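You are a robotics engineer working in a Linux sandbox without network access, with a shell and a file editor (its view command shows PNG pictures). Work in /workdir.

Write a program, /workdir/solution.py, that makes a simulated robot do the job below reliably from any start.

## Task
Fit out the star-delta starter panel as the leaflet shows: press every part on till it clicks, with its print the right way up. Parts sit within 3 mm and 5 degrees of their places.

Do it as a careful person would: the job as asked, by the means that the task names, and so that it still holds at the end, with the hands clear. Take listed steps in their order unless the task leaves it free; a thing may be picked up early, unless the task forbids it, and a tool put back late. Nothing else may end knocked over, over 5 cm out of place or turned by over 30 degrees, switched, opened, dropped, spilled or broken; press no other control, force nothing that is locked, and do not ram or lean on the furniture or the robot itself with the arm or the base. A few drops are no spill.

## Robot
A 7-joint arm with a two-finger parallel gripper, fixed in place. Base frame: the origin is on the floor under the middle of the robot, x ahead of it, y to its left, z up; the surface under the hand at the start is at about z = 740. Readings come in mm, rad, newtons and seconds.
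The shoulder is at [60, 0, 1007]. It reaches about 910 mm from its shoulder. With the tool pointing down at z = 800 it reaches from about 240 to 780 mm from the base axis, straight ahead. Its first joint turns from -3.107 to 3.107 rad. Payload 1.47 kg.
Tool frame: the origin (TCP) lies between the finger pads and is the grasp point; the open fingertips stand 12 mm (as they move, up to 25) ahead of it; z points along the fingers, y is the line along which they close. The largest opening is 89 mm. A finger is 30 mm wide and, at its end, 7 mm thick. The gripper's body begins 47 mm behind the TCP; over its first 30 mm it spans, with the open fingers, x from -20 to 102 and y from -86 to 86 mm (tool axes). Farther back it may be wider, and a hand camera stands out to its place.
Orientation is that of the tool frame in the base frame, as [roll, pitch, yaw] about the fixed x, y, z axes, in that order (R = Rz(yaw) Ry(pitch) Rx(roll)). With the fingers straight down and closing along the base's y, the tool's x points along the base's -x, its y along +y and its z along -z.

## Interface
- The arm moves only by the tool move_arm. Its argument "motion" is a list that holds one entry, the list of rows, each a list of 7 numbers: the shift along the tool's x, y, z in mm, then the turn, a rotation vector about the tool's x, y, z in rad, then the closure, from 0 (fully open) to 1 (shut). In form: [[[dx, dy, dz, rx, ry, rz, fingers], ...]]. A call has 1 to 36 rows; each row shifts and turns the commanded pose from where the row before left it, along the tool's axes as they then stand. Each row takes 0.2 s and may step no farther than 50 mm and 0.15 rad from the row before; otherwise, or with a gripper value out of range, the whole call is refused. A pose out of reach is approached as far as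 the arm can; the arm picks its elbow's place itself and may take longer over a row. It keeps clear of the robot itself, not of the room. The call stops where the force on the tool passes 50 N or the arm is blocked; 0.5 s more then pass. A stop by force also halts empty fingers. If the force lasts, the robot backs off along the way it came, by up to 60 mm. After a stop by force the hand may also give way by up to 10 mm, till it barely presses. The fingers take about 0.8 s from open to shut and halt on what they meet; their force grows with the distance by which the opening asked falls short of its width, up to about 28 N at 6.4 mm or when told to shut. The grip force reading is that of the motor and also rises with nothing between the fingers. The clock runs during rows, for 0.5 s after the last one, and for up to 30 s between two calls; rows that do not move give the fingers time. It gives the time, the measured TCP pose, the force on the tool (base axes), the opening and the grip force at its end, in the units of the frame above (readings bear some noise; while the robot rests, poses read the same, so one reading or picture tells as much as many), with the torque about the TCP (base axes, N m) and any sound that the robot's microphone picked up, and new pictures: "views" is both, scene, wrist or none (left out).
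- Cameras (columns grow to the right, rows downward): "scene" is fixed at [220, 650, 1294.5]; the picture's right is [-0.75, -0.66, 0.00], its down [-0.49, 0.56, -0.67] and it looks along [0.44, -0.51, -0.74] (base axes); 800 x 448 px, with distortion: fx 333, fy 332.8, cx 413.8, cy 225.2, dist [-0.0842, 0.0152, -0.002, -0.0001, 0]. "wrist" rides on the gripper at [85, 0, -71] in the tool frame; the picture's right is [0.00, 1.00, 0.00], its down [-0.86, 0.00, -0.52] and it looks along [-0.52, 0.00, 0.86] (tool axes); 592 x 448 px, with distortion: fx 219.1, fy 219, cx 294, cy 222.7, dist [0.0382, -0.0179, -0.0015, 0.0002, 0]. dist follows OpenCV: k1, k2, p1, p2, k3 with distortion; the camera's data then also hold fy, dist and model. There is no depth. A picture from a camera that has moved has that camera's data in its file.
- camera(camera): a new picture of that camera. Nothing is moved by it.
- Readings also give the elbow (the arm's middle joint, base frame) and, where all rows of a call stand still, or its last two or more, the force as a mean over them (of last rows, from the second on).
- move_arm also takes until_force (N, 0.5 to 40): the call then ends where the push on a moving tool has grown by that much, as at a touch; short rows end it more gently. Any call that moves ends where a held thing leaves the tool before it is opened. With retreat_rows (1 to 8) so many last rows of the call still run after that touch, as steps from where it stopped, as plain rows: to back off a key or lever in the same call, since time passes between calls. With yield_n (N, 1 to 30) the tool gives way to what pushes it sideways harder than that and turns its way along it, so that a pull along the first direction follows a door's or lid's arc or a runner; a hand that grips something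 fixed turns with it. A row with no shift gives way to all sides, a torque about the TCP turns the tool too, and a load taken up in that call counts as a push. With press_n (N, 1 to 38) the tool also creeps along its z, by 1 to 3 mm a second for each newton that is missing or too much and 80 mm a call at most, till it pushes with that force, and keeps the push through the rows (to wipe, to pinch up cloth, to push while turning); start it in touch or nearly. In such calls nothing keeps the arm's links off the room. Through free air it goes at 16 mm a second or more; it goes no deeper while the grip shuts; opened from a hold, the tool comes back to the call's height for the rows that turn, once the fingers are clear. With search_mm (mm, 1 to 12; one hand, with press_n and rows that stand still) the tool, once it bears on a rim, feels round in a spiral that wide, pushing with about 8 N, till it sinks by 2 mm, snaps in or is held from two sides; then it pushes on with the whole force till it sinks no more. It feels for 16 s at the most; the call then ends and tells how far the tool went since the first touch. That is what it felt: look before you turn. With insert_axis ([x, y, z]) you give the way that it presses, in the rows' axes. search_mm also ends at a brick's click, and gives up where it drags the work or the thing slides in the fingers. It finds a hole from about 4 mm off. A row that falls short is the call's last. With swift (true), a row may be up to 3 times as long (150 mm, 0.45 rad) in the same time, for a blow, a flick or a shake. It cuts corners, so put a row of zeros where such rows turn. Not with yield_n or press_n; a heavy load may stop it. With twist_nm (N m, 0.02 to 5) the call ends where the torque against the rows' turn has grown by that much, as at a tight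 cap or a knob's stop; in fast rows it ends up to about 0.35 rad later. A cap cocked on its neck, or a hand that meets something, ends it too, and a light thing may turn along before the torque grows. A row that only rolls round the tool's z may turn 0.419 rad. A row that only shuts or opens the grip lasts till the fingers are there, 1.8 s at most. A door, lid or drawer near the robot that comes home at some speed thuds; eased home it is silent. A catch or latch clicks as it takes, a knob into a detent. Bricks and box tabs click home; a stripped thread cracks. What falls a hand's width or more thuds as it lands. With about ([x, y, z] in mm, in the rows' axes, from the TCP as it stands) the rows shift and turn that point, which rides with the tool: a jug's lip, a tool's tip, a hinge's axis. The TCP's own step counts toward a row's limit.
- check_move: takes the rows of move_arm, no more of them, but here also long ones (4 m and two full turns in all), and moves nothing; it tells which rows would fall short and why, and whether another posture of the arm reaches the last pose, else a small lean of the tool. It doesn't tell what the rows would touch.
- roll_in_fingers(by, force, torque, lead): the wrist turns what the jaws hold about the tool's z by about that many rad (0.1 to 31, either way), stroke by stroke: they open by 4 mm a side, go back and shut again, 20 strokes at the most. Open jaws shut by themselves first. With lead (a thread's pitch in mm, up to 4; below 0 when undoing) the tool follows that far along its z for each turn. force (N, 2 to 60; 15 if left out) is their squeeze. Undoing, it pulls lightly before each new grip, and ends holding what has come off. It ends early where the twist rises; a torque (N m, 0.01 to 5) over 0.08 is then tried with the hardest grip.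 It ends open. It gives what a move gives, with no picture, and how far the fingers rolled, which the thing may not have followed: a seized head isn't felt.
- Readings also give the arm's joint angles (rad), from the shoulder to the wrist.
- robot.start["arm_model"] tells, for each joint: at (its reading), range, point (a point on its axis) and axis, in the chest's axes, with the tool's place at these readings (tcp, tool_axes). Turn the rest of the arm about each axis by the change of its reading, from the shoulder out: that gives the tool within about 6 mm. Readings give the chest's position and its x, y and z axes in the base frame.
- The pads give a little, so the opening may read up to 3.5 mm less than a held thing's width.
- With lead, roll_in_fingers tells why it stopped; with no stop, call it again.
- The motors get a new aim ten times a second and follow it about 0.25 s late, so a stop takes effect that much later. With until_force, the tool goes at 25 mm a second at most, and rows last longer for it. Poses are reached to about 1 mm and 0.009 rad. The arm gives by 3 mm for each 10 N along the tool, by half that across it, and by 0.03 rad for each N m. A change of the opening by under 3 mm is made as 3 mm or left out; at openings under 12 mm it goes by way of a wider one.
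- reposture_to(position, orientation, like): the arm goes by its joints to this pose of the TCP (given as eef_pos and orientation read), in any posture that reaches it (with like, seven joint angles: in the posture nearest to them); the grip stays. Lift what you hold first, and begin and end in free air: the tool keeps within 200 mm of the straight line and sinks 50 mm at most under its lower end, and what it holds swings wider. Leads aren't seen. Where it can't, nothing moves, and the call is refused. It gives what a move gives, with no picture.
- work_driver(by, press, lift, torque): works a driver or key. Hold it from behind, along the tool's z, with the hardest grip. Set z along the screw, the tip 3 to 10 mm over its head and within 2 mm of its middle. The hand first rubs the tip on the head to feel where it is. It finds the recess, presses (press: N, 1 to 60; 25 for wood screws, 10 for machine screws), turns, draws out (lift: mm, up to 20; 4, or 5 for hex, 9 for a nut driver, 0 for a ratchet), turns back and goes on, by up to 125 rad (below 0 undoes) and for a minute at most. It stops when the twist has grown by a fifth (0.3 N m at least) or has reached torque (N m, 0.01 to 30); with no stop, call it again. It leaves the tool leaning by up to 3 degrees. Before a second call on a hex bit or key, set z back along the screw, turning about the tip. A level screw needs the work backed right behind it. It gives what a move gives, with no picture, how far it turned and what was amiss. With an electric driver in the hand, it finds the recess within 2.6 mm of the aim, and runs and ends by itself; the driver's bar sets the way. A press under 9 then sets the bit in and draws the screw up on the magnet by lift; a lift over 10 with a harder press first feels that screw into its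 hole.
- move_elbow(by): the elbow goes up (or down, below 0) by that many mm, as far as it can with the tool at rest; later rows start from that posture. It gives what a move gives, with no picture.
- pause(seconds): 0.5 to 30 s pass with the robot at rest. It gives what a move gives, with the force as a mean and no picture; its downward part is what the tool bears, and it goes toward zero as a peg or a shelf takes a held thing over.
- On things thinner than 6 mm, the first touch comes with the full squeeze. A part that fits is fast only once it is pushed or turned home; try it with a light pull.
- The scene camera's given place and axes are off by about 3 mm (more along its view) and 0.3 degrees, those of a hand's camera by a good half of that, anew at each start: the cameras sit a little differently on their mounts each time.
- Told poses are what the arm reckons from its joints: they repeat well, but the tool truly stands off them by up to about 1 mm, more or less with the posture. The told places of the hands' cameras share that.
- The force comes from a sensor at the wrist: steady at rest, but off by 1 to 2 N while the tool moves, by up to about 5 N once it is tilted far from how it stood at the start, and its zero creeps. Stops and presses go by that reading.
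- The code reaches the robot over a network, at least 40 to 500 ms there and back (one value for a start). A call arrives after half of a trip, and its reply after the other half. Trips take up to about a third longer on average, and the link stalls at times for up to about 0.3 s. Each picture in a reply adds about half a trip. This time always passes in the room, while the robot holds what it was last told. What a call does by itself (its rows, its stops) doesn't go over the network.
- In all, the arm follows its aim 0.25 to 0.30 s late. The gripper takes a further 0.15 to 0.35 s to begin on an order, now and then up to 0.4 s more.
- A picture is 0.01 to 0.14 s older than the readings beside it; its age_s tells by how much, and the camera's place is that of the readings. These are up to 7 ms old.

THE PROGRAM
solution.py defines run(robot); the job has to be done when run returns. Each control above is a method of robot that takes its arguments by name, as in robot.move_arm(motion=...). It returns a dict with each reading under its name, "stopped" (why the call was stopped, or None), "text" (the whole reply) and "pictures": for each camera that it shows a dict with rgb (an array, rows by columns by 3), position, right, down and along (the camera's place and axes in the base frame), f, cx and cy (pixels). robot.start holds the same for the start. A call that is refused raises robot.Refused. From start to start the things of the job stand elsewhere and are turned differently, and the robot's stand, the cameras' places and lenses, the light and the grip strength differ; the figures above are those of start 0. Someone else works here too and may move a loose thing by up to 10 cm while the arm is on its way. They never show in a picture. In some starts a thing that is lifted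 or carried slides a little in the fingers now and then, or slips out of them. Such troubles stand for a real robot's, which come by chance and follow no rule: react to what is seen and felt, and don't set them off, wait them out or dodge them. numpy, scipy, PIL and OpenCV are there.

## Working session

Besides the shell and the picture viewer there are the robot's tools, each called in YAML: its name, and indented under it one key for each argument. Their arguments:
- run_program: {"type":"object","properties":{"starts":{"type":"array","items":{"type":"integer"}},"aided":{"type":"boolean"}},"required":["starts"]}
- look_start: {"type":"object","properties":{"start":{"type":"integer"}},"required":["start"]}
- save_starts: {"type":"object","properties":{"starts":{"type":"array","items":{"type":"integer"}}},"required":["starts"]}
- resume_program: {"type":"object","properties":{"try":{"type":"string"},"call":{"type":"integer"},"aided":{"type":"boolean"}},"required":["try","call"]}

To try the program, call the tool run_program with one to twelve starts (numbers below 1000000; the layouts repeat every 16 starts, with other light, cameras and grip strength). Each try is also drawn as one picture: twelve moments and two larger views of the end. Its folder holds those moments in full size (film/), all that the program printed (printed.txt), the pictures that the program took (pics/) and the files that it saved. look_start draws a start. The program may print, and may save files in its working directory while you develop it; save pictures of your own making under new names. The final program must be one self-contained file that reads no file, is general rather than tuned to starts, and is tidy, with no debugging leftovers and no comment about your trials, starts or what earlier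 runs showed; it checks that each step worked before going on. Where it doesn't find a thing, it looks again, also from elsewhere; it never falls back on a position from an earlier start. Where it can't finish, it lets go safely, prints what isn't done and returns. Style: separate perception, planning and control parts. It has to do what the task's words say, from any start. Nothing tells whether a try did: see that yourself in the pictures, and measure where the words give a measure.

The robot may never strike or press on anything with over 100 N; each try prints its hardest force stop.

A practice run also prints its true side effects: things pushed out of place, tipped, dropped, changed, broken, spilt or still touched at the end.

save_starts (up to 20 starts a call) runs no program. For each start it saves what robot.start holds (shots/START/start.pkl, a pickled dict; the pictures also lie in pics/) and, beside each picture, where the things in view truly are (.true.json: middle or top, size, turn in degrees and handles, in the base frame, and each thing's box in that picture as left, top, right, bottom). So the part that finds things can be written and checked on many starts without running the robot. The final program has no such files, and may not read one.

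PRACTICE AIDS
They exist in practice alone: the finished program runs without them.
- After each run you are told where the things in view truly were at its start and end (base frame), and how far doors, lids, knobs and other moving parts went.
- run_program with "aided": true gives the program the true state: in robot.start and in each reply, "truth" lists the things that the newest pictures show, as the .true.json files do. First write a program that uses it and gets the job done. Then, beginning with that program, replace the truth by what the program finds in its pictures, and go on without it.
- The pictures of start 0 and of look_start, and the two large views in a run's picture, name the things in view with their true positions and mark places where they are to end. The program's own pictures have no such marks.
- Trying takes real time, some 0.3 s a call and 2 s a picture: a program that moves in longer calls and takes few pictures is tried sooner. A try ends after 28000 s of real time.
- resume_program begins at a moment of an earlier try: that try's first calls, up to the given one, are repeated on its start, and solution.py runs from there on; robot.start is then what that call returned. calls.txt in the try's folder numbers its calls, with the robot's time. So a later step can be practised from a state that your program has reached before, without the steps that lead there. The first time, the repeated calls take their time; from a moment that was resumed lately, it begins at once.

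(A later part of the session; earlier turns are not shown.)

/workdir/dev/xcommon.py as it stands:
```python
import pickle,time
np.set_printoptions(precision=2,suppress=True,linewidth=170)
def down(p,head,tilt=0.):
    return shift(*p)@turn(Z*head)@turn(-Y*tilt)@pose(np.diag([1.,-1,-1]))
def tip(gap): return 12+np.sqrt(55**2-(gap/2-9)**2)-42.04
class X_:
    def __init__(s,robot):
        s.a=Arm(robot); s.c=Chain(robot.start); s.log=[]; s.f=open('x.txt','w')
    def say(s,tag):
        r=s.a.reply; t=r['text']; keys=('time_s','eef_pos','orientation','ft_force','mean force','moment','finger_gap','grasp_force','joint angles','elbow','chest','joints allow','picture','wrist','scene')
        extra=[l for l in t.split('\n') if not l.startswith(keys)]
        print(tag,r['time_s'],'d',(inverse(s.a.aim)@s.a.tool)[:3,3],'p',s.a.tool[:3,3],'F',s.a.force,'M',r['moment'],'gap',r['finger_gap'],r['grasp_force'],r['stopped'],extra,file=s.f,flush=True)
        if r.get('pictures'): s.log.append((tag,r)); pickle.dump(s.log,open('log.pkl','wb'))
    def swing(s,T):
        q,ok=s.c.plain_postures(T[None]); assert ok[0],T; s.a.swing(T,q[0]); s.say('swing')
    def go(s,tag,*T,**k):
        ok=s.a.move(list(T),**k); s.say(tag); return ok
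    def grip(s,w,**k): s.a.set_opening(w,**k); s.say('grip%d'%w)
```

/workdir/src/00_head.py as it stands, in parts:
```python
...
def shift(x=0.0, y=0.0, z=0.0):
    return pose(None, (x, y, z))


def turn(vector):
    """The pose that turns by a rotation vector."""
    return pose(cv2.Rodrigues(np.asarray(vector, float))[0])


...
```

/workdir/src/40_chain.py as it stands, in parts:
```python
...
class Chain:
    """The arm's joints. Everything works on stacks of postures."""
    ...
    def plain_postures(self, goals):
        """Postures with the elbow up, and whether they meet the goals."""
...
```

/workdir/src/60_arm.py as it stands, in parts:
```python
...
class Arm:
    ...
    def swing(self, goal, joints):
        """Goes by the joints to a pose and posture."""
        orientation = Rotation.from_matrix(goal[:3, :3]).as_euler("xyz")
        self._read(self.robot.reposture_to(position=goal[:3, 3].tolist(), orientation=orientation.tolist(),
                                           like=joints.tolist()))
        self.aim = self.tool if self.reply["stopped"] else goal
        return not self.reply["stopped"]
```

View /workdir/v/a.png

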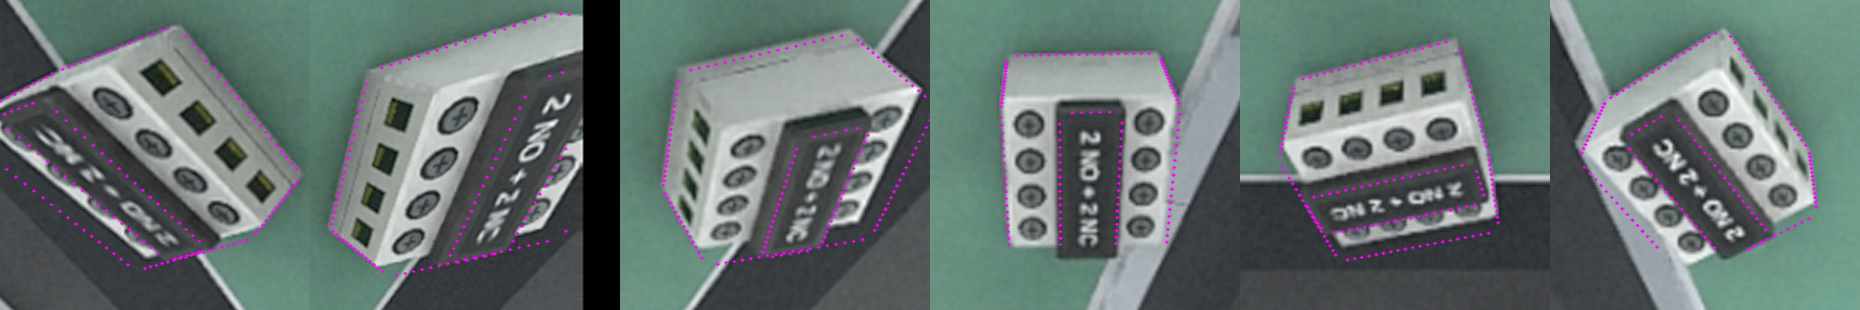

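```bash
cd /workdir && python - <<'EOF'
import pickle,numpy as np
for n,b,T in pickle.load(open('/workdir/dev/fit0.pkl','rb'))[1][:-1]:
    print(n,*[ f"{p}:"+','.join('%.1f'%v for v in np.c_[lo,hi].ravel()) for lo,hi,p,bv in b])
EOF
python - <<'EOF'
import pickle,cv2,numpy as np
ims=[]
for s in range(16):
    p=pickle.load(open(f'/workdir/shots/{s}/start.pkl','rb'))['pictures']['wrist']['rgb'][:300,:,::-1]
    ims.append(cv2.resize(p,(474,240),interpolation=cv2.INTER_AREA))
cv2.imwrite('/workdir/v/a.png',np.vstack([np.hstack(ims[i:i+4]) for i in range(0,16,4)]))
EOF
```

```text
term 2:-7.8,7.8,-28.9,28.9,5.5,33.8 2:-7.8,7.8,18.0,28.9,-0.0,5.5 2:-7.8,7.8,-28.9,-18.0,-0.0,5.5 2:-7.8,7.8,-20.0,20.0,33.8,53.9 9:-6.0,6.0,-4.2,4.2,54.0,54.0
stop 8:-5.8,5.8,-25.9,25.9,5.7,20.1 8:-5.8,5.8,18.0,25.9,0.0,5.7 8:-5.8,5.8,-25.9,-18.0,-0.0,5.7 8:-5.8,5.8,-18.1,18.1,20.1,42.2
c2 9:-9.0,9.0,-40.0,40.0,5.7,47.1 9:-9.0,9.0,18.0,40.0,0.0,5.7 9:-9.0,9.0,-40.0,-18.0,0.0,5.7 9:-9.0,9.0,-22.5,22.5,47.1,69.1 5:-7.0,7.0,-13.8,-6.1,69.1,75.8 6:-4.4,4.4,-7.5,2.9,69.0,69.0
d16 9:-26.9,26.9,-40.1,40.1,5.5,46.9 9:-26.9,26.9,18.3,40.1,0.0,5.5 9:-26.9,26.9,-40.1,-18.3,-0.0,5.5 9:-26.9,26.9,-22.5,22.5,46.9,68.9 5:-25.0,25.0,-13.4,-6.1,68.9,75.6 6:-22.1,22.1,-7.1,3.1,69.0,69.0
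small 6:-22.3,22.3,-37.4,37.4,5.5,53.9 6:-22.3,22.3,17.8,37.4,-0.0,5.5 6:-22.3,22.3,-37.4,-17.8,-0.0,5.5 8:-22.2,22.2,-21.0,21.0,53.9,79.9 9:22.5,22.5,-25.1,25.1,15.9,44.1 9:-22.5,-22.5,-25.1,25.1,15.9,44.1 6:-7.0,7.0,-4.1,4.1,80.0,80.0
main 6:-27.2,27.2,-37.5,37.5,5.6,53.9 6:-27.2,27.2,17.8,37.5,-0.0,5.6 6:-27.2,27.2,-37.5,-17.8,0.0,5.6 9:-27.1,27.1,-21.0,21.0,53.9,79.9 9:27.5,27.5,-25.0,25.0,15.8,44.0 9:-27.5,-27.5,-25.0,25.0,15.8,44.0 5:-11.6,11.6,-7.1,7.1,79.9,85.9
ovl 7:-22.5,22.5,-35.0,35.0,5.4,45.1 7:-22.5,22.5,18.0,35.0,0.0,5.4 7:-22.5,22.5,-35.0,-18.0,0.0,5.4 7:-22.5,22.5,-19.9,19.9,45.1,68.7 9:-19.1,19.1,-17.2,-9.1,69.0,69.0 5:8.7,16.4,7.5,13.8,69.0,69.0 2:8.7,16.4,-5.0,2.8,69.0,69.0
rbase 5:-14.9,14.9,-28.8,28.8,5.2,20.1 5:-14.9,14.9,18.1,28.8,0.0,5.2 5:-14.9,14.9,-28.8,-18.1,0.0,5.2 5:-14.9,14.9,-17.9,17.9,20.1,28.8 9:-10.5,10.5,-17.8,-13.0,28.0,28.0
tbase 6:-19.8,19.8,-28.9,28.9,5.2,19.7 6:-19.8,19.8,18.1,28.9,0.0,5.2 6:-19.8,19.8,-28.9,-18.1,0.0,5.2 6:-19.8,19.8,-17.9,17.9,19.7,28.9 9:-14.9,14.9,-17.8,-12.9,28.0,28.0
timer 6:-13.3,13.3,-10.1,10.1,0.0,7.5 10:-19.8,19.8,-24.1,24.1,7.5,59.7 9:-10.0,10.0,-8.9,8.9,59.7,66.5 6:-18.1,18.1,-22.2,22.2,60.0,60.0
relay 6:-8.1,8.1,-10.5,10.5,0.0,7.3 6:-11.8,11.8,-14.0,14.0,7.3,12.0 3:-11.8,11.8,-14.0,14.0,12.0,42.3 9:-9.2,9.2,-7.8,7.8,42.0,42.0
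```

View /workdir/v/a.png

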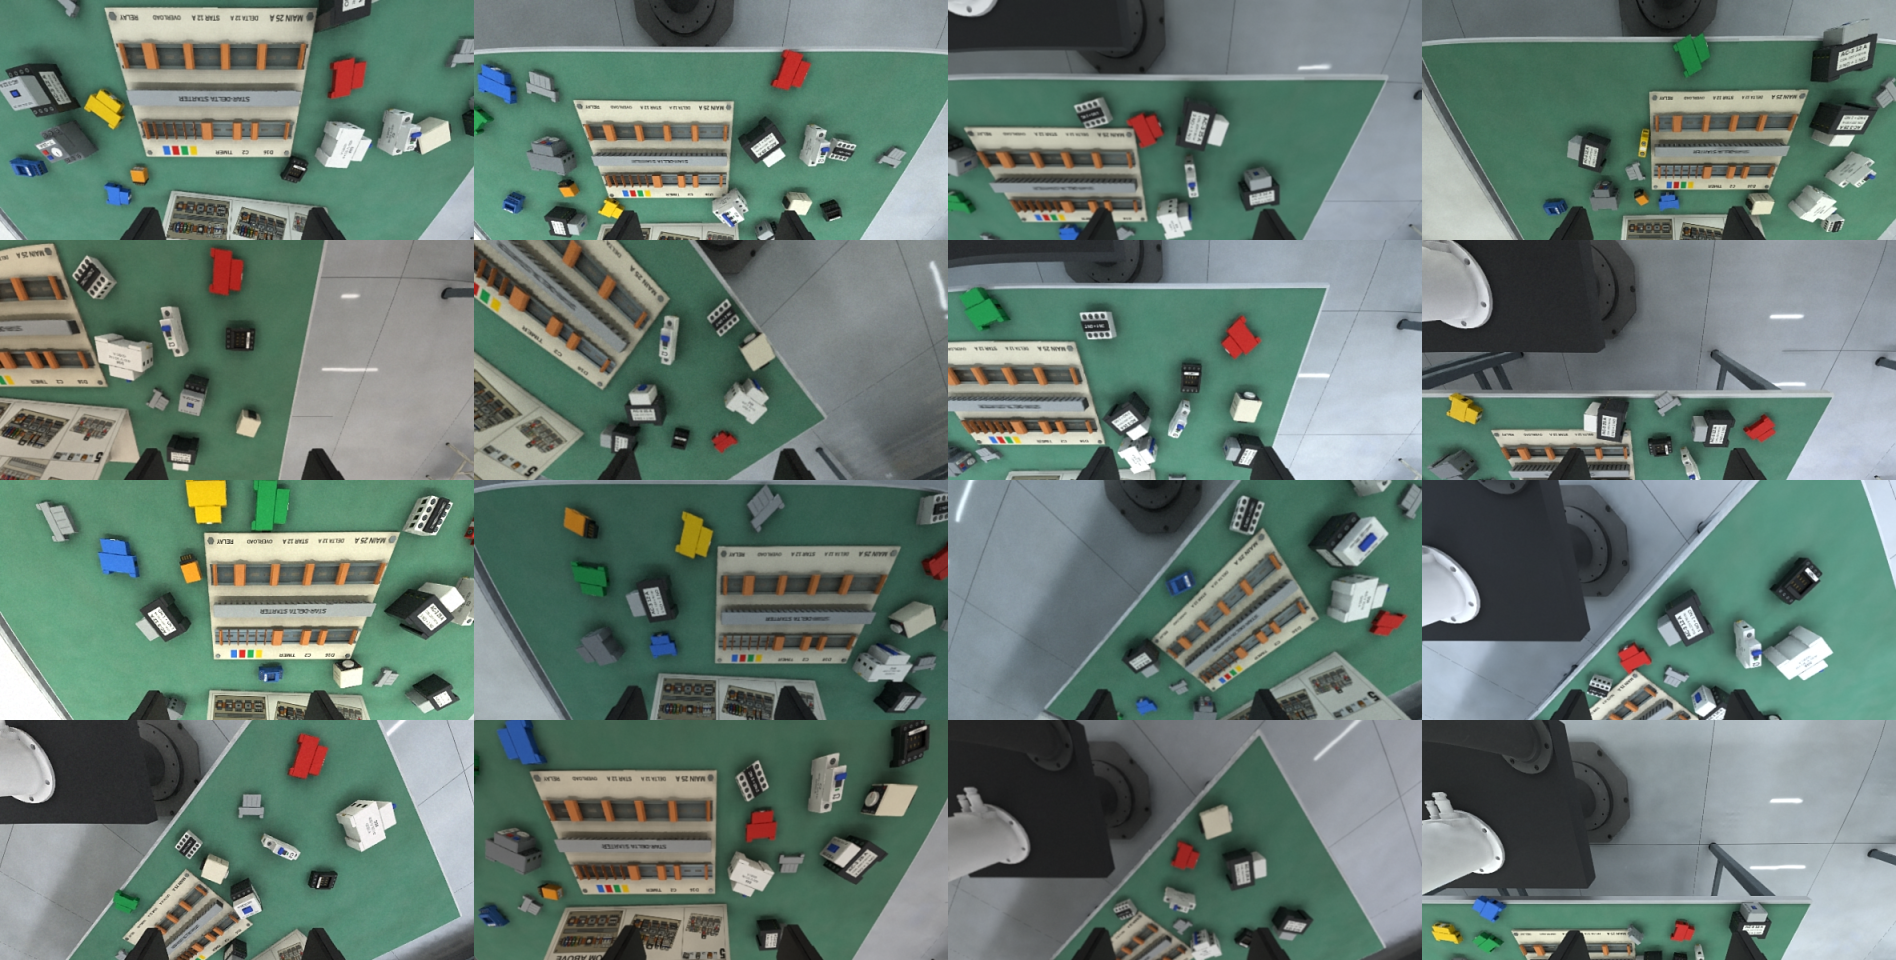

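```bash
cd /workdir && python - <<'EOF'
import json,numpy as np
for s in range(16):
    T={}
    for c in ('scene','wrist'):
        for t in json.load(open(f'shots/{s}/pics/000_{c}.true.json'))['things']: T[tuple(t['centre'])]=t
    C=np.array(list(T))[:,:2]-[60,0]; b=np.degrees(np.arctan2(C[:,1],C[:,0])); r=np.hypot(*C.T)
    up=[t['name'][:5] for t in T.values() if t['tilt']<20]
    print(s,len(T),b.min().round(),b.max().round(),np.sort(r)[[0,1,-3,-2,-1]].round(),sorted(set(t['tilt'] for t in T.values())),up)
EOF
```

```text
0 16 -61.0 60.0 [183. 270. 638. 642. 697.] [0, 90] ['timer', 'contr', 'relay', 'overl', 'small', 'auxil']
1 16 -52.0 54.0 [332. 353. 692. 724. 736.] [0, 1, 90] ['timer', 'contr', 'three', 'relay', 'auxil']
2 16 -64.0 58.0 [250. 327. 723. 750. 783.] [0, 90] ['timer', 'contr', 'relay', 'auxil']
3 16 -31.0 64.0 [218. 358. 690. 733. 817.] [0, 90] ['termi', 'timer', 'contr', 'relay', 'auxil']
4 16 -69.0 36.0 [281. 316. 682. 790. 843.] [0, 90] ['timer', 'contr', 'relay', 'small', 'auxil']
5 16 -102.0 6.0 [286. 328. 628. 667. 742.] [0, 90] ['timer', 'contr', 'relay', 'auxil']
6 16 -55.0 62.0 [179. 265. 602. 676. 691.] [0, 90] ['timer', 'contr', 'relay', 'auxil']
7 16 -49.0 64.0 [243. 320. 718. 740. 829.] [0, 90] ['timer', 'contr', 'relay', 'auxil']
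8 16 -64.0 42.0 [264. 314. 611. 678. 825.] [0, 90] ['timer', 'contr', 'relay', 'auxil']
9 16 -63.0 45.0 [241. 298. 644. 675. 712.] [0, 90] ['timer', 'contr', 'auxil']
10 16 -8.0 89.0 [314. 328. 736. 738. 815.] [0, 90] ['timer', 'contr', 'relay', 'main ', 'auxil']
11 16 -12.0 91.0 [321. 349. 717. 734. 753.] [0, 90] ['timer', 'contr', 'relay', 'auxil']
12 16 -12.0 91.0 [322. 337. 690. 711. 795.] [0, 90] ['timer', 'contr', 'relay', 'small', 'main ', 'auxil']
13 16 -57.0 70.0 [220. 320. 618. 659. 710.] [0, 90] ['timer', 'contr', 'relay', 'auxil']
14 16 -12.0 94.0 [317. 419. 748. 779. 869.] [0, 90] ['timer', 'contr', 'relay', 'auxil']
15 16 -39.0 73.0 [159. 288. 666. 706. 730.] [0, 3, 90] ['end s', 'timer', 'contr', 'relay', 'auxil']
```

```bash
cd /workdir && python - <<'EOF'
import json,numpy as np
for s in range(16):
    T={}
    for c in ('scene','wrist'):
        for t in json.load(open(f'shots/{s}/pics/000_{c}.true.json'))['things']: T[tuple(t['centre'])]=t
    for c,t in T.items():
        r=np.hypot(c[0]-60,c[1])
        if r>745 or r<225: print(s,round(r),t['name'],c,t['size'],t['yaw'],t['tilt'],'bearing',round(np.degrees(np.arctan2(c[1],c[0]-60))))
EOF
cat src/00_head.py src/40_chain.py dev/xcommon.py > /tmp/k.py; cat >> /tmp/k.py <<'EOF'
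c=Chain(pickle.load(open('/workdir/shots/0/start.pkl','rb')))
for name,h,sg in (('cam out',0,1),('cam in',np.pi,-1),('side',np.pi/2,0)):
  for tilt in (-50,-30,-15,0,15,30,45,60,70):
    rs=np.arange(100,900,5.)
    G=np.array([shift(60+r,0,765)@turn(-Y*np.radians(tilt))@down([0,0,0],h*.93) for r in rs]); q,ok=c.plain_postures(G)
    print(name,tilt,rs[ok].min(),rs[ok].max(),q[ok][-1])
EOF
python /tmp/k.py
```

```text
0 183 auxiliary block (231.0, 66.0, 756.0) [44.0, 40.0, 32.0] 107.0 0 bearing 21
2 783 timer base (650.0, 515.0, 754.0) [40.0, 58.0, 28.0] -65.0 0 bearing 41
2 750 plug-in timer (725.0, 346.0, 760.0) [40.0, 48.0, 66.0] -6.0 90 bearing 27
3 218 terminal block (277.0, 18.0, 748.0) [16.0, 58.0, 54.0] 15.0 90 bearing 5
3 817 auxiliary block (712.0, 492.0, 756.0) [44.0, 40.0, 32.0] -166.0 0 bearing 37
4 790 terminal block (340.0, -739.0, 748.0) [16.0, 58.0, 54.0] 156.0 90 bearing -69
4 843 overload relay (590.0, -656.0, 762.0) [45.0, 70.0, 69.0] 28.0 90 bearing -51
6 179 terminal block (237.0, -26.0, 748.0) [16.0, 58.0, 54.0] 17.0 90 bearing -8
7 829 three-pole breaker (635.0, 597.0, 767.0) [54.0, 80.0, 76.0] 160.0 90 bearing 46
8 825 overload relay (750.0, -453.0, 762.0) [45.0, 70.0, 69.0] 51.0 90 bearing -33
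10 815 terminal block (875.0, 1.0, 748.0) [16.0, 58.0, 54.0] 32.0 90 bearing 0
11 753 plug-in timer (404.0, 670.0, 760.0) [40.0, 48.0, 66.0] 9.0 90 bearing 63
12 795 overload relay (852.0, 68.0, 762.0) [45.0, 70.0, 69.0] 13.0 90 bearing 5
13 220 terminal block (251.0, -109.0, 748.0) [16.0, 58.0, 54.0] 93.0 90 bearing -30
14 869 terminal block (913.0, 166.0, 748.0) [16.0, 58.0, 54.0] 45.0 90 bearing 11
14 779 overload relay (838.0, -42.0, 762.0) [45.0, 70.0, 69.0] 137.0 90 bearing -3
14 748 small contactor (296.0, 710.0, 762.0) [45.0, 75.0, 80.0] 168.0 90 bearing 72
15 159 terminal block (215.0, -35.0, 748.0) [16.0, 58.0, 54.0] 80.0 90 bearing -13
cam out -50 100.0 505.0 [ 0.    1.33 -0.    0.6  -0.    2.09 -0.  ]
cam out -30 110.0 590.0 [ 0.    1.31 -0.    0.52 -0.    1.83 -0.  ]
cam out -15 175.0 655.0 [ 0.    1.26  0.    0.6  -0.    1.54 -0.  ]
cam out 0 240.0 725.0 [ 0.    1.39 -0.    0.4  -0.    1.35 -0.  ]
cam out 15 300.0 785.0 [ 0.    1.38 -0.    0.49 -0.    1.01 -0.  ]
cam out 30 340.0 835.0 [ 0.    1.5  -0.    0.4  -0.    0.72 -0.  ]
cam out 45 340.0 865.0 [ 0.    1.54  0.    0.48 -0.    0.34 -0.  ]
cam out 60 410.0 870.0 [ 0.    1.57  0.    0.61 -0.   -0.09 -0.  ]
cam out 70 495.0 865.0 [ 0.    1.75  0.    0.41 -0.   -0.24 -0.  ]
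cam in -50 100.0 505.0 [-0.    1.33  0.    0.6  -0.    2.09 -2.92]
cam in -30 110.0 590.0 [-0.    1.31  0.    0.52 -0.    1.83 -2.92]
cam in -15 175.0 655.0 [-0.    1.26  0.    0.6  -0.    1.54 -2.92]
cam in 0 240.0 725.0 [-0.    1.39  0.    0.4  -0.    1.35 -2.92]
cam in 15 300.0 785.0 [-0.    1.38  0.    0.49 -0.    1.01 -2.92]
cam in 30 340.0 835.0 [-0.    1.5   0.    0.4  -0.    0.72 -2.92]
cam in 45 340.0 865.0 [-0.    1.53  0.01  0.49 -0.01  0.33 -2.92]
cam in 60 410.0 870.0 [-0.    1.57  0.    0.61 -0.01 -0.09 -2.91]
cam in 70 495.0 865.0 [-0.    1.75 -0.01  0.41 -0.01 -0.24 -2.9 ]
side -50 100.0 505.0 [-0.    1.33  0.01  0.6  -0.    2.09 -1.46]
side -30 110.0 590.0 [-0.    1.31  0.    0.52 -0.    1.83 -1.46]
side -15 175.0 655.0 [ 0.    1.26  0.    0.6  -0.    1.54 -1.46]
side 0 240.0 725.0 [ 0.    1.39 -0.    0.4  -0.    1.35 -1.46]
side 15 300.0 785.0 [ 0.    1.38  0.    0.49 -0.    1.01 -1.46]
side 30 340.0 835.0 [-0.    1.5   0.    0.4  -0.    0.72 -1.46]
side 45 340.0 865.0 [-0.    1.53  0.01  0.49 -0.02  0.33 -1.46]
side 60 410.0 870.0 [-0.01  1.57  0.    0.61 -0.07 -0.09 -1.4 ]
side 70 490.0 865.0 [-0.    1.75 -0.08  0.4  -0.07 -0.24 -1.31]
```

```bash
cd /workdir
cat > dev/ex6.py <<'EOF'
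def run(robot):
    x=X_(robot); a=x.a
    def at(b,r,z,t): return shift(60,0,0)@turn(Z*np.radians(b))@down([r,0,z],0,np.radians(t))
    B=list(range(-90,91,30))
    if a.tool[1,3]>0: B=B[::-1]
    x.swing(at(B[0],400,1040,0))
    for b in B: x.go('in',at(b,400,1040,0),rest=1,views='wrist')
    for b in B[::-1]: x.go('out',at(b,560,1040,28),rest=1,views='wrist')
    pickle.dump((robot.start,x.log),open('log.pkl','wb'))
EOF
cat src/00_head.py src/40_chain.py src/60_arm.py dev/xcommon.py dev/ex6.py > solution.py
```

```text
(no output)
```

run_program:
  starts: [0,1,2,3,4,5,6,7]

```text
start 0: the program ran to its end; ended at 34 s after 15 calls; force stops 0; side effects: none; picture: runs/007_start0/film.png
truly, at the start (base frame, mm): end stop middle [343.0, 490.0, 746.0], turned 6.0 degrees; terminal block middle [436.0, -163.0, 748.0], turned -44.0 degrees; terminal block middle [283.0, -400.0, 748.0], turned -139.0 degrees; terminal block middle [384.0, 288.0, 748.0], turned -79.0 degrees; terminal block middle [648.0, -213.0, 748.0], turned -104.0 degrees; end stop middle [268.0, -172.0, 746.0], turned -47.0 degrees; timer base middle [571.0, 227.0, 754.0], turned -109.0 degrees; control breaker middle [479.0, 405.0, 778.0], turned -78.0 degrees; three-pole breaker middle [504.0, 313.0, 767.0], turned -95.0 degrees; relay base middle [565.0, -390.0, 754.0], turned 171.0 degrees; overload relay middle [501.0, -251.0, 774.0], turned -72.0 degrees; small contactor middle [404.0, -247.0, 780.0], turned -80.0 degrees; small contactor middle [435.0, 588.0, 762.0], turned 42.0 degrees; main contactor middle [274.0, 253.0, 767.0], turned -61.0 degrees; auxiliary block middle [231.0, 66.0, 756.0], turned 107.0 degrees; plug-in timer middle [487.0, 480.0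, 760.0], turned 130.0 degrees
truly, at the end (base frame, mm): end stop middle [343.0, 490.0, 746.0], turned 6.0 degrees; terminal block middle [436.0, -163.0, 748.0], turned -44.0 degrees; terminal block middle [283.0, -400.0, 748.0], turned -139.0 degrees; terminal block middle [384.0, 288.0, 748.0], turned -79.0 degrees; terminal block middle [648.0, -213.0, 748.0], turned -104.0 degrees; end stop middle [268.0, -172.0, 746.0], turned -47.0 degrees; timer base middle [571.0, 227.0, 754.0], turned -109.0 degrees; control breaker middle [479.0, 405.0, 778.0], turned -78.0 degrees; three-pole breaker middle [504.0, 313.0, 767.0], turned -95.0 degrees; relay base middle [565.0, -390.0, 754.0], turned 171.0 degrees; overload relay middle [501.0, -251.0, 774.0], turned -72.0 degrees; small contactor middle [404.0, -247.0, 780.0], turned -80.0 degrees; small contactor middle [435.0, 588.0, 762.0], turned 42.0 degrees; main contactor middle [274.0, 253.0, 767.0], turned -61.0 degrees; auxiliary block middle [231.0, 66.0, 756.0], turned 107.0 degrees; plug-in timer middle [487.0, 480.0, 760.0], turned 130.0 degrees

start 1: the program ran to its end; ended at 32 s after 15 calls; force stops 0; side effects: none; picture: runs/007_start1/film.png
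truly, at the start (base frame, mm): end stop middle [467.0, 552.0, 746.0], turned -17.0 degrees; terminal block middle [627.0, -167.0, 748.0], turned -126.0 degrees; terminal block middle [371.0, -395.0, 748.0], turned 33.0 degrees; terminal block middle [290.0, 268.0, 748.0], turned -103.0 degrees; terminal block middle [308.0, -300.0, 748.0], turned -27.0 degrees; end stop middle [314.0, -214.0, 746.0], turned -20.0 degrees; timer base middle [633.0, 462.0, 754.0], turned 118.0 degrees; control breaker middle [430.0, 342.0, 778.0], turned -87.0 degrees; three-pole breaker middle [604.0, 170.0, 778.0], turned 36.0 degrees; relay base middle [604.0, -427.0, 754.0], turned 54.0 degrees; overload relay middle [454.0, -246.0, 762.0], turned -13.0 degrees; small contactor middle [666.0, -297.0, 762.0], turned -102.0 degrees; small contactor middle [719.0, 299.0, 762.0], turned 47.0 degrees; main contactor middle [427.0, 236.0, 767.0], turned -139.0 degrees; auxiliary block middle [444.0, 413.0, 756.0], turned 78.0 degrees; plug-in timer middle [597.0, 352.0, 760.0], turned -92.0 degrees
truly, at the end (base frame, mm): end stop middle [467.0, 552.0, 746.0], turned -17.0 degrees; terminal block middle [627.0, -167.0, 748.0], turned -126.0 degrees; terminal block middle [371.0, -395.0, 748.0], turned 33.0 degrees; terminal block middle [290.0, 268.0, 748.0], turned -103.0 degrees; terminal block middle [308.0, -300.0, 748.0], turned -27.0 degrees; end stop middle [314.0, -214.0, 746.0], turned -20.0 degrees; timer base middle [633.0, 462.0, 754.0], turned 118.0 degrees; control breaker middle [430.0, 342.0, 778.0], turned -87.0 degrees; three-pole breaker middle [604.0, 170.0, 778.0], turned 36.0 degrees; relay base middle [604.0, -427.0, 754.0], turned 54.0 degrees; overload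 relay middle [454.0, -246.0, 762.0], turned -13.0 degrees; small contactor middle [666.0, -297.0, 762.0], turned -102.0 degrees; small contactor middle [719.0, 299.0, 762.0], turned 47.0 degrees; main contactor middle [427.0, 236.0, 767.0], turned -139.0 degrees; auxiliary block middle [444.0, 413.0, 756.0], turned 78.0 degrees; plug-in timer middle [597.0, 352.0, 760.0], turned -92.0 degrees

start 2: the program ran to its end; ended at 39 s after 15 calls; force stops 0; side effects: none; picture: runs/007_start2/film.png
truly, at the start (base frame, mm): end stop middle [583.0, 144.0, 746.0], turned 39.0 degrees; terminal block middle [262.0, -415.0, 748.0], turned 23.0 degrees; terminal block middle [472.0, -246.0, 748.0], turned -7.0 degrees; terminal block middle [290.0, 241.0, 748.0], turned -69.0 degrees; terminal block middle [582.0, 1.0, 748.0], turned 5.0 degrees; end stop middle [617.0, -240.0, 746.0], turned -111.0 degrees; timer base middle [650.0, 515.0, 754.0], turned -65.0 degrees; control breaker middle [387.0, 329.0, 778.0], turned -81.0 degrees; three-pole breaker middle [505.0, 297.0, 767.0], turned -75.0 degrees; relay base middle [721.0, -292.0, 754.0], turned 24.0 degrees; overload relay middle [494.0, -373.0, 762.0], turned -101.0 degrees; small contactor middle [341.0, -167.0, 762.0], turned -119.0 degrees; small contactor middle [419.0, 480.0, 762.0], turned 16.0 degrees; main contactor middle [279.0, 347.0, 767.0], turned -103.0 degrees; auxiliary block middle [260.0, 150.0, 756.0], turned -75.0 degrees; plug-in timer middle [725.0, 346.0, 760.0], turned -6.0 degrees
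truly, at the end (base frame, mm): end stop middle [583.0, 144.0, 746.0], turned 39.0 degrees; terminal block middle [262.0, -415.0, 748.0], turned 23.0 degrees; terminal block middle [472.0, -246.0, 748.0], turned -7.0 degrees; terminal block middle [290.0, 241.0, 748.0], turned -69.0 degrees; terminal block middle [582.0, 1.0, 748.0], turned 5.0 degrees; end stop middle [617.0, -240.0, 746.0], turned -111.0 degrees; timer base middle [650.0, 515.0, 754.0], turned -65.0 degrees; control breaker middle [387.0, 329.0, 778.0], turned -81.0 degrees; three-pole breaker middle [505.0, 297.0, 767.0], turned -75.0 degrees; relay base middle [721.0, -292.0, 754.0], turned 24.0 degrees; overload relay middle [494.0, -373.0, 762.0], turned -101.0 degrees; small contactor middle [341.0, -167.0, 762.0], turned -119.0 degrees; small contactor middle [419.0, 480.0, 762.0], turned 16.0 degrees; main contactor middle [279.0, 347.0, 767.0], turned -103.0 degrees; auxiliary block middle [260.0, 150.0, 756.0], turned -75.0 degrees; plug-in timer middle [725.0, 346.0, 760.0], turned -6.0 degrees

start 3: the program ran to its end; ended at 33 s after 15 calls; force stops 0; side effects: none; picture: runs/007_start3/film.png
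truly, at the start (base frame, mm): end stop middle [347.0, 435.0, 746.0], turned 146.0 degrees; terminal block middle [447.0, -80.0, 767.0], turned 79.0 degrees; terminal block middle [277.0, 18.0, 748.0], turned 15.0 degrees; terminal block middle [351.0, 609.0, 748.0], turned 21.0 degrees; terminal block middle [629.0, -16.0, 748.0], turned 8.0 degrees; end stop middle [532.0, -108.0, 746.0], turned 106.0 degrees; timer base middle [473.0, 605.0, 754.0], turned -14.0 degrees; control breaker middle [518.0, 425.0, 778.0], turned -118.0 degrees; three-pole breaker middle [629.0, 390.0, 767.0], turned -111.0 degrees; relay base middle [649.0, -353.0, 754.0], turned -174.0 degrees; overload relay middle [598.0, -195.0, 762.0], turned 1.0 degrees; small contactor middle [466.0, -212.0, 762.0], turned 70.0 degrees; small contactor middle [275.0, 286.0, 762.0], turned 18.0 degrees; main contactor middle [407.0, 339.0, 767.0], turned 179.0 degrees; auxiliary block middle [712.0, 492.0, 756.0], turned -166.0 degrees; plug-in timer middle [629.0, 242.0, 760.0], turned -84.0 degrees
truly, at the end (base frame, mm): end stop middle [347.0, 435.0, 746.0], turned 146.0 degrees; terminal block middle [447.0, -80.0, 767.0], turned 79.0 degrees; terminal block middle [277.0, 18.0, 748.0], turned 15.0 degrees; terminal block middle [351.0, 609.0, 748.0], turned 21.0 degrees; terminal block middle [629.0, -16.0, 748.0], turned 8.0 degrees; end stop middle [532.0, -108.0, 746.0], turned 106.0 degrees; timer base middle [473.0, 605.0, 754.0], turned -14.0 degrees; control breaker middle [518.0, 425.0, 778.0], turned -118.0 degrees; three-pole breaker middle [629.0, 390.0, 767.0], turned -111.0 degrees; relay base middle [649.0, -353.0, 754.0], turned -174.0 degrees; overload relay middle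 [598.0, -195.0, 762.0], turned 1.0 degrees; small contactor middle [466.0, -212.0, 762.0], turned 70.0 degrees; small contactor middle [275.0, 286.0, 762.0], turned 18.0 degrees; main contactor middle [407.0, 339.0, 767.0], turned 179.0 degrees; auxiliary block middle [712.0, 492.0, 756.0], turned -166.0 degrees; plug-in timer middle [629.0, 242.0, 760.0], turned -84.0 degrees

start 4: the program ran to its end; ended at 33 s after 15 calls; force stops 0; side effects: none; picture: runs/007_start4/film.png
truly, at the start (base frame, mm): end stop middle [575.0, 27.0, 746.0], turned -126.0 degrees; terminal block middle [248.0, -412.0, 748.0], turned 9.0 degrees; terminal block middle [340.0, -739.0, 748.0], turned 156.0 degrees; terminal block middle [333.0, 200.0, 748.0], turned -97.0 degrees; terminal block middle [306.0, -613.0, 748.0], turned 23.0 degrees; end stop middle [231.0, -266.0, 746.0], turned 154.0 degrees; timer base middle [434.0, 225.0, 754.0], turned 178.0 degrees; control breaker middle [421.0, 102.0, 778.0], turned -84.0 degrees; three-pole breaker middle [473.0, -6.0, 767.0], turned 166.0 degrees; relay base middle [461.0, -552.0, 754.0], turned 158.0 degrees; overload relay middle [590.0, -656.0, 762.0], turned 28.0 degrees; small contactor middle [363.0, -488.0, 762.0], turned -74.0 degrees; small contactor middle [550.0, 123.0, 780.0], turned -106.0 degrees; main contactor middle [731.0, 68.0, 767.0], turned 170.0 degrees; auxiliary block middle [340.0, -27.0, 756.0], turned -54.0 degrees; plug-in timer middle [633.0, 249.0, 760.0], turned 165.0 degrees
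truly, at the end (base frame, mm): end stop middle [575.0, 27.0, 746.0], turned -126.0 degrees; terminal block middle [248.0, -412.0, 748.0], turned 9.0 degrees; terminal block middle [333.0, 200.0, 748.0], turned -97.0 degrees; timer base middle [434.0, 225.0, 754.0], turned 178.0 degrees; control breaker middle [421.0, 102.0, 778.0], turned -84.0 degrees; three-pole breaker middle [473.0, -6.0, 767.0], turned 166.0 degrees; relay base middle [461.0, -552.0, 754.0], turned 158.0 degrees; overload relay middle [590.0, -656.0, 762.0], turned 28.0 degrees; small contactor middle [550.0, 123.0, 780.0], turned -106.0 degrees; main contactor middle [731.0, 68.0, 767.0], turned 170.0 degrees; auxiliary block middle [340.0, -27.0, 756.0], turned -54.0 degrees; plug-in timer middle [633.0, 249.0, 760.0], turned 165.0 degrees

start 5: the program ran to its end; ended at 32 s after 15 calls; force stops 0; side effects: none; picture: runs/007_start5/film.png
truly, at the start (base frame, mm): end stop middle [178.0, -260.0, 746.0], turned -64.0 degrees; terminal block middle [279.0, -578.0, 748.0], turned 49.0 degrees; terminal block middle [48.0, -412.0, 748.0], turned -122.0 degrees; terminal block middle [683.0, -13.0, 748.0], turned 41.0 degrees; terminal block middle [53.0, -574.0, 748.0], turned 118.0 degrees; end stop middle [-60.0, -576.0, 746.0], turned 126.0 degrees; timer base middle [674.0, -131.0, 754.0], turned -106.0 degrees; control breaker middle [424.0, -127.0, 778.0], turned -103.0 degrees; three-pole breaker middle [544.0, 39.0, 767.0], turned -35.0 degrees; relay base middle [129.0, -617.0, 754.0], turned 28.0 degrees; overload relay middle [44.0, -742.0, 762.0], turned 86.0 degrees; small contactor middle [144.0, -468.0, 762.0], turned -165.0 degrees;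 small contactor middle [663.0, -285.0, 762.0], turned 72.0 degrees; main contactor middle [558.0, -198.0, 767.0], turned 1.0 degrees; auxiliary block middle [387.0, -26.0, 756.0], turned 129.0 degrees; plug-in timer middle [444.0, 43.0, 760.0], turned 39.0 degrees
truly, at the end (base frame, mm): end stop middle [178.0, -260.0, 746.0], turned -64.0 degrees; terminal block middle [279.0, -578.0, 748.0], turned 49.0 degrees; terminal block middle [48.0, -412.0, 748.0], turned -122.0 degrees; terminal block middle [683.0, -13.0, 748.0], turned 41.0 degrees; terminal block middle [53.0, -574.0, 748.0], turned 118.0 degrees; end stop middle [-60.0, -576.0, 746.0], turned 126.0 degrees; timer base middle [674.0, -131.0, 754.0], turned -106.0 degrees; control breaker middle [424.0, -127.0, 778.0], turned -103.0 degrees; three-pole breaker middle [544.0, 39.0, 767.0], turned -35.0 degrees; relay base middle [129.0, -617.0, 754.0], turned 28.0 degrees; overload relay middle [44.0, -742.0, 762.0], turned 86.0 degrees; small contactor middle [144.0, -468.0, 762.0], turned -165.0 degrees; small contactor middle [663.0, -285.0, 762.0], turned 72.0 degrees; main contactor middle [558.0, -198.0, 767.0], turned 1.0 degrees; auxiliary block middle [387.0, -26.0, 756.0], turned 129.0 degrees; plug-in timer middle [444.0, 43.0, 760.0], turned 39.0 degrees

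start 6: the program ran to its end; ended at 35 s after 15 calls; force stops 0; side effects: none; picture: runs/007_start6/film.png
truly, at the start (base frame, mm): end stop middle [681.0, 302.0, 746.0], turned 179.0 degrees; terminal block middle [255.0, -249.0, 748.0], turned 132.0 degrees; terminal block middle [237.0, -26.0, 748.0], turned 17.0 degrees; terminal block middle [286.0, 426.0, 748.0], turned 136.0 degrees; terminal block middle [479.0, -316.0, 748.0], turned -26.0 degrees; end stop middle [571.0, -206.0, 746.0], turned 18.0 degrees; timer base middle [358.0, 336.0, 754.0], turned -93.0 degrees; control breaker middle [448.0, 310.0, 778.0], turned -116.0 degrees; three-pole breaker middle [547.0, 214.0, 767.0], turned -68.0 degrees; relay base middle [386.0, -461.0, 754.0], turned 144.0 degrees; overload relay middle [585.0, -295.0, 762.0], turned -93.0 degrees; small contactor middle [373.0, -282.0, 762.0], turned -19.0 degrees; small contactor middle [546.0, 470.0, 762.0], turned 78.0 degrees; main contactor middle [447.0, 205.0, 767.0], turned -146.0 degrees; auxiliary block middle [262.0, 172.0, 756.0], turned 93.0 degrees; plug-in timer middle [423.0, 458.0, 760.0], turned -4.0 degrees
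truly, at the end (base frame, mm): end stop middle [681.0, 302.0, 746.0], turned 179.0 degrees; terminal block middle [255.0, -249.0, 748.0], turned 132.0 degrees; terminal block middle [237.0, -26.0, 748.0], turned 17.0 degrees; terminal block middle [286.0, 426.0, 748.0], turned 136.0 degrees; terminal block middle [479.0, -316.0, 748.0], turned -26.0 degrees; end stop middle [571.0, -206.0, 746.0], turned 18.0 degrees; timer base middle [358.0, 336.0, 754.0], turned -93.0 degrees; control breaker middle [448.0, 310.0, 778.0], turned -116.0 degrees; three-pole breaker middle [547.0, 214.0, 767.0], turned -68.0 degrees; relay base middle [386.0, -461.0, 754.0], turned 144.0 degrees; overload relay middle [585.0, -295.0, 762.0], turned -93.0 degrees; small contactor middle [373.0, -282.0, 762.0], turned -19.0 degrees; small contactor middle [546.0, 470.0, 762.0], turned 78.0 degrees; main contactor middle [447.0, 205.0, 767.0], turned -146.0 degrees; auxiliary block middle [262.0, 172.0, 756.0], turned 93.0 degrees; plug-in timer middle [423.0, 458.0, 760.0], turned -4.0 degrees

start 7: the program ran to its end; ended at 34 s after 15 calls; force stops 0; side effects: none; picture: runs/007_start7/film.png
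truly, at the start (base frame, mm): end stop middle [266.0, 350.0, 746.0], turned 100.0 degrees; terminal block middle [285.0, -92.0, 748.0], turned -128.0 degrees; terminal block middle [520.0, -387.0, 748.0], turned -162.0 degrees; terminal block middle [338.0, 578.0, 748.0], turned -132.0 degrees; terminal block middle [742.0, -288.0, 748.0], turned 1.0 degrees; end stop middle [533.0, -161.0, 746.0], turned -168.0 degrees; timer base middle [385.0, 338.0, 754.0], turned -173.0 degrees; control breaker middle [435.0, 416.0, 778.0], turned -63.0 degrees; three-pole breaker middle [635.0, 597.0, 767.0], turned 160.0 degrees; relay base middle [633.0, -218.0, 754.0], turned 90.0 degrees; overload relay middle [446.0, -192.0, 762.0], turned -164.0 degrees; small contactor middle [343.0, -325.0, 762.0], turned 149.0 degrees; small contactor middle [324.0, 452.0, 762.0], turned 89.0 degrees; main contactor middle [294.0, 218.0, 767.0], turned 71.0 degrees; auxiliary block middle [484.0, 580.0, 756.0], turned 104.0 degrees; plug-in timer middle [601.0, 336.0, 760.0], turned 111.0 degrees
truly, at the end (base frame, mm): end stop middle [266.0, 350.0, 746.0], turned 100.0 degrees; terminal block middle [285.0, -92.0, 748.0], turned -128.0 degrees; terminal block middle [520.0, -387.0, 748.0], turned -162.0 degrees; terminal block middle [338.0, 578.0, 748.0], turned -132.0 degrees; terminal block middle [742.0, -288.0, 748.0], turned 1.0 degrees; end stop middle [533.0, -161.0, 746.0], turned -168.0 degrees; timer base middle [385.0, 338.0, 754.0], turned -173.0 degrees; control breaker middle [435.0, 416.0, 778.0], turned -63.0 degrees; three-pole breaker middle [635.0, 597.0, 767.0], turned 160.0 degrees; relay base middle [633.0, -218.0, 754.0], turned 90.0 degrees; overload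 relay middle [446.0, -192.0, 762.0], turned -164.0 degrees; small contactor middle [343.0, -325.0, 762.0], turned 149.0 degrees; small contactor middle [324.0, 452.0, 762.0], turned 89.0 degrees; main contactor middle [294.0, 218.0, 767.0], turned 71.0 degrees; auxiliary block middle [484.0, 580.0, 756.0], turned 104.0 degrees; plug-in timer middle [601.0, 336.0, 760.0], turned 111.0 degrees
```

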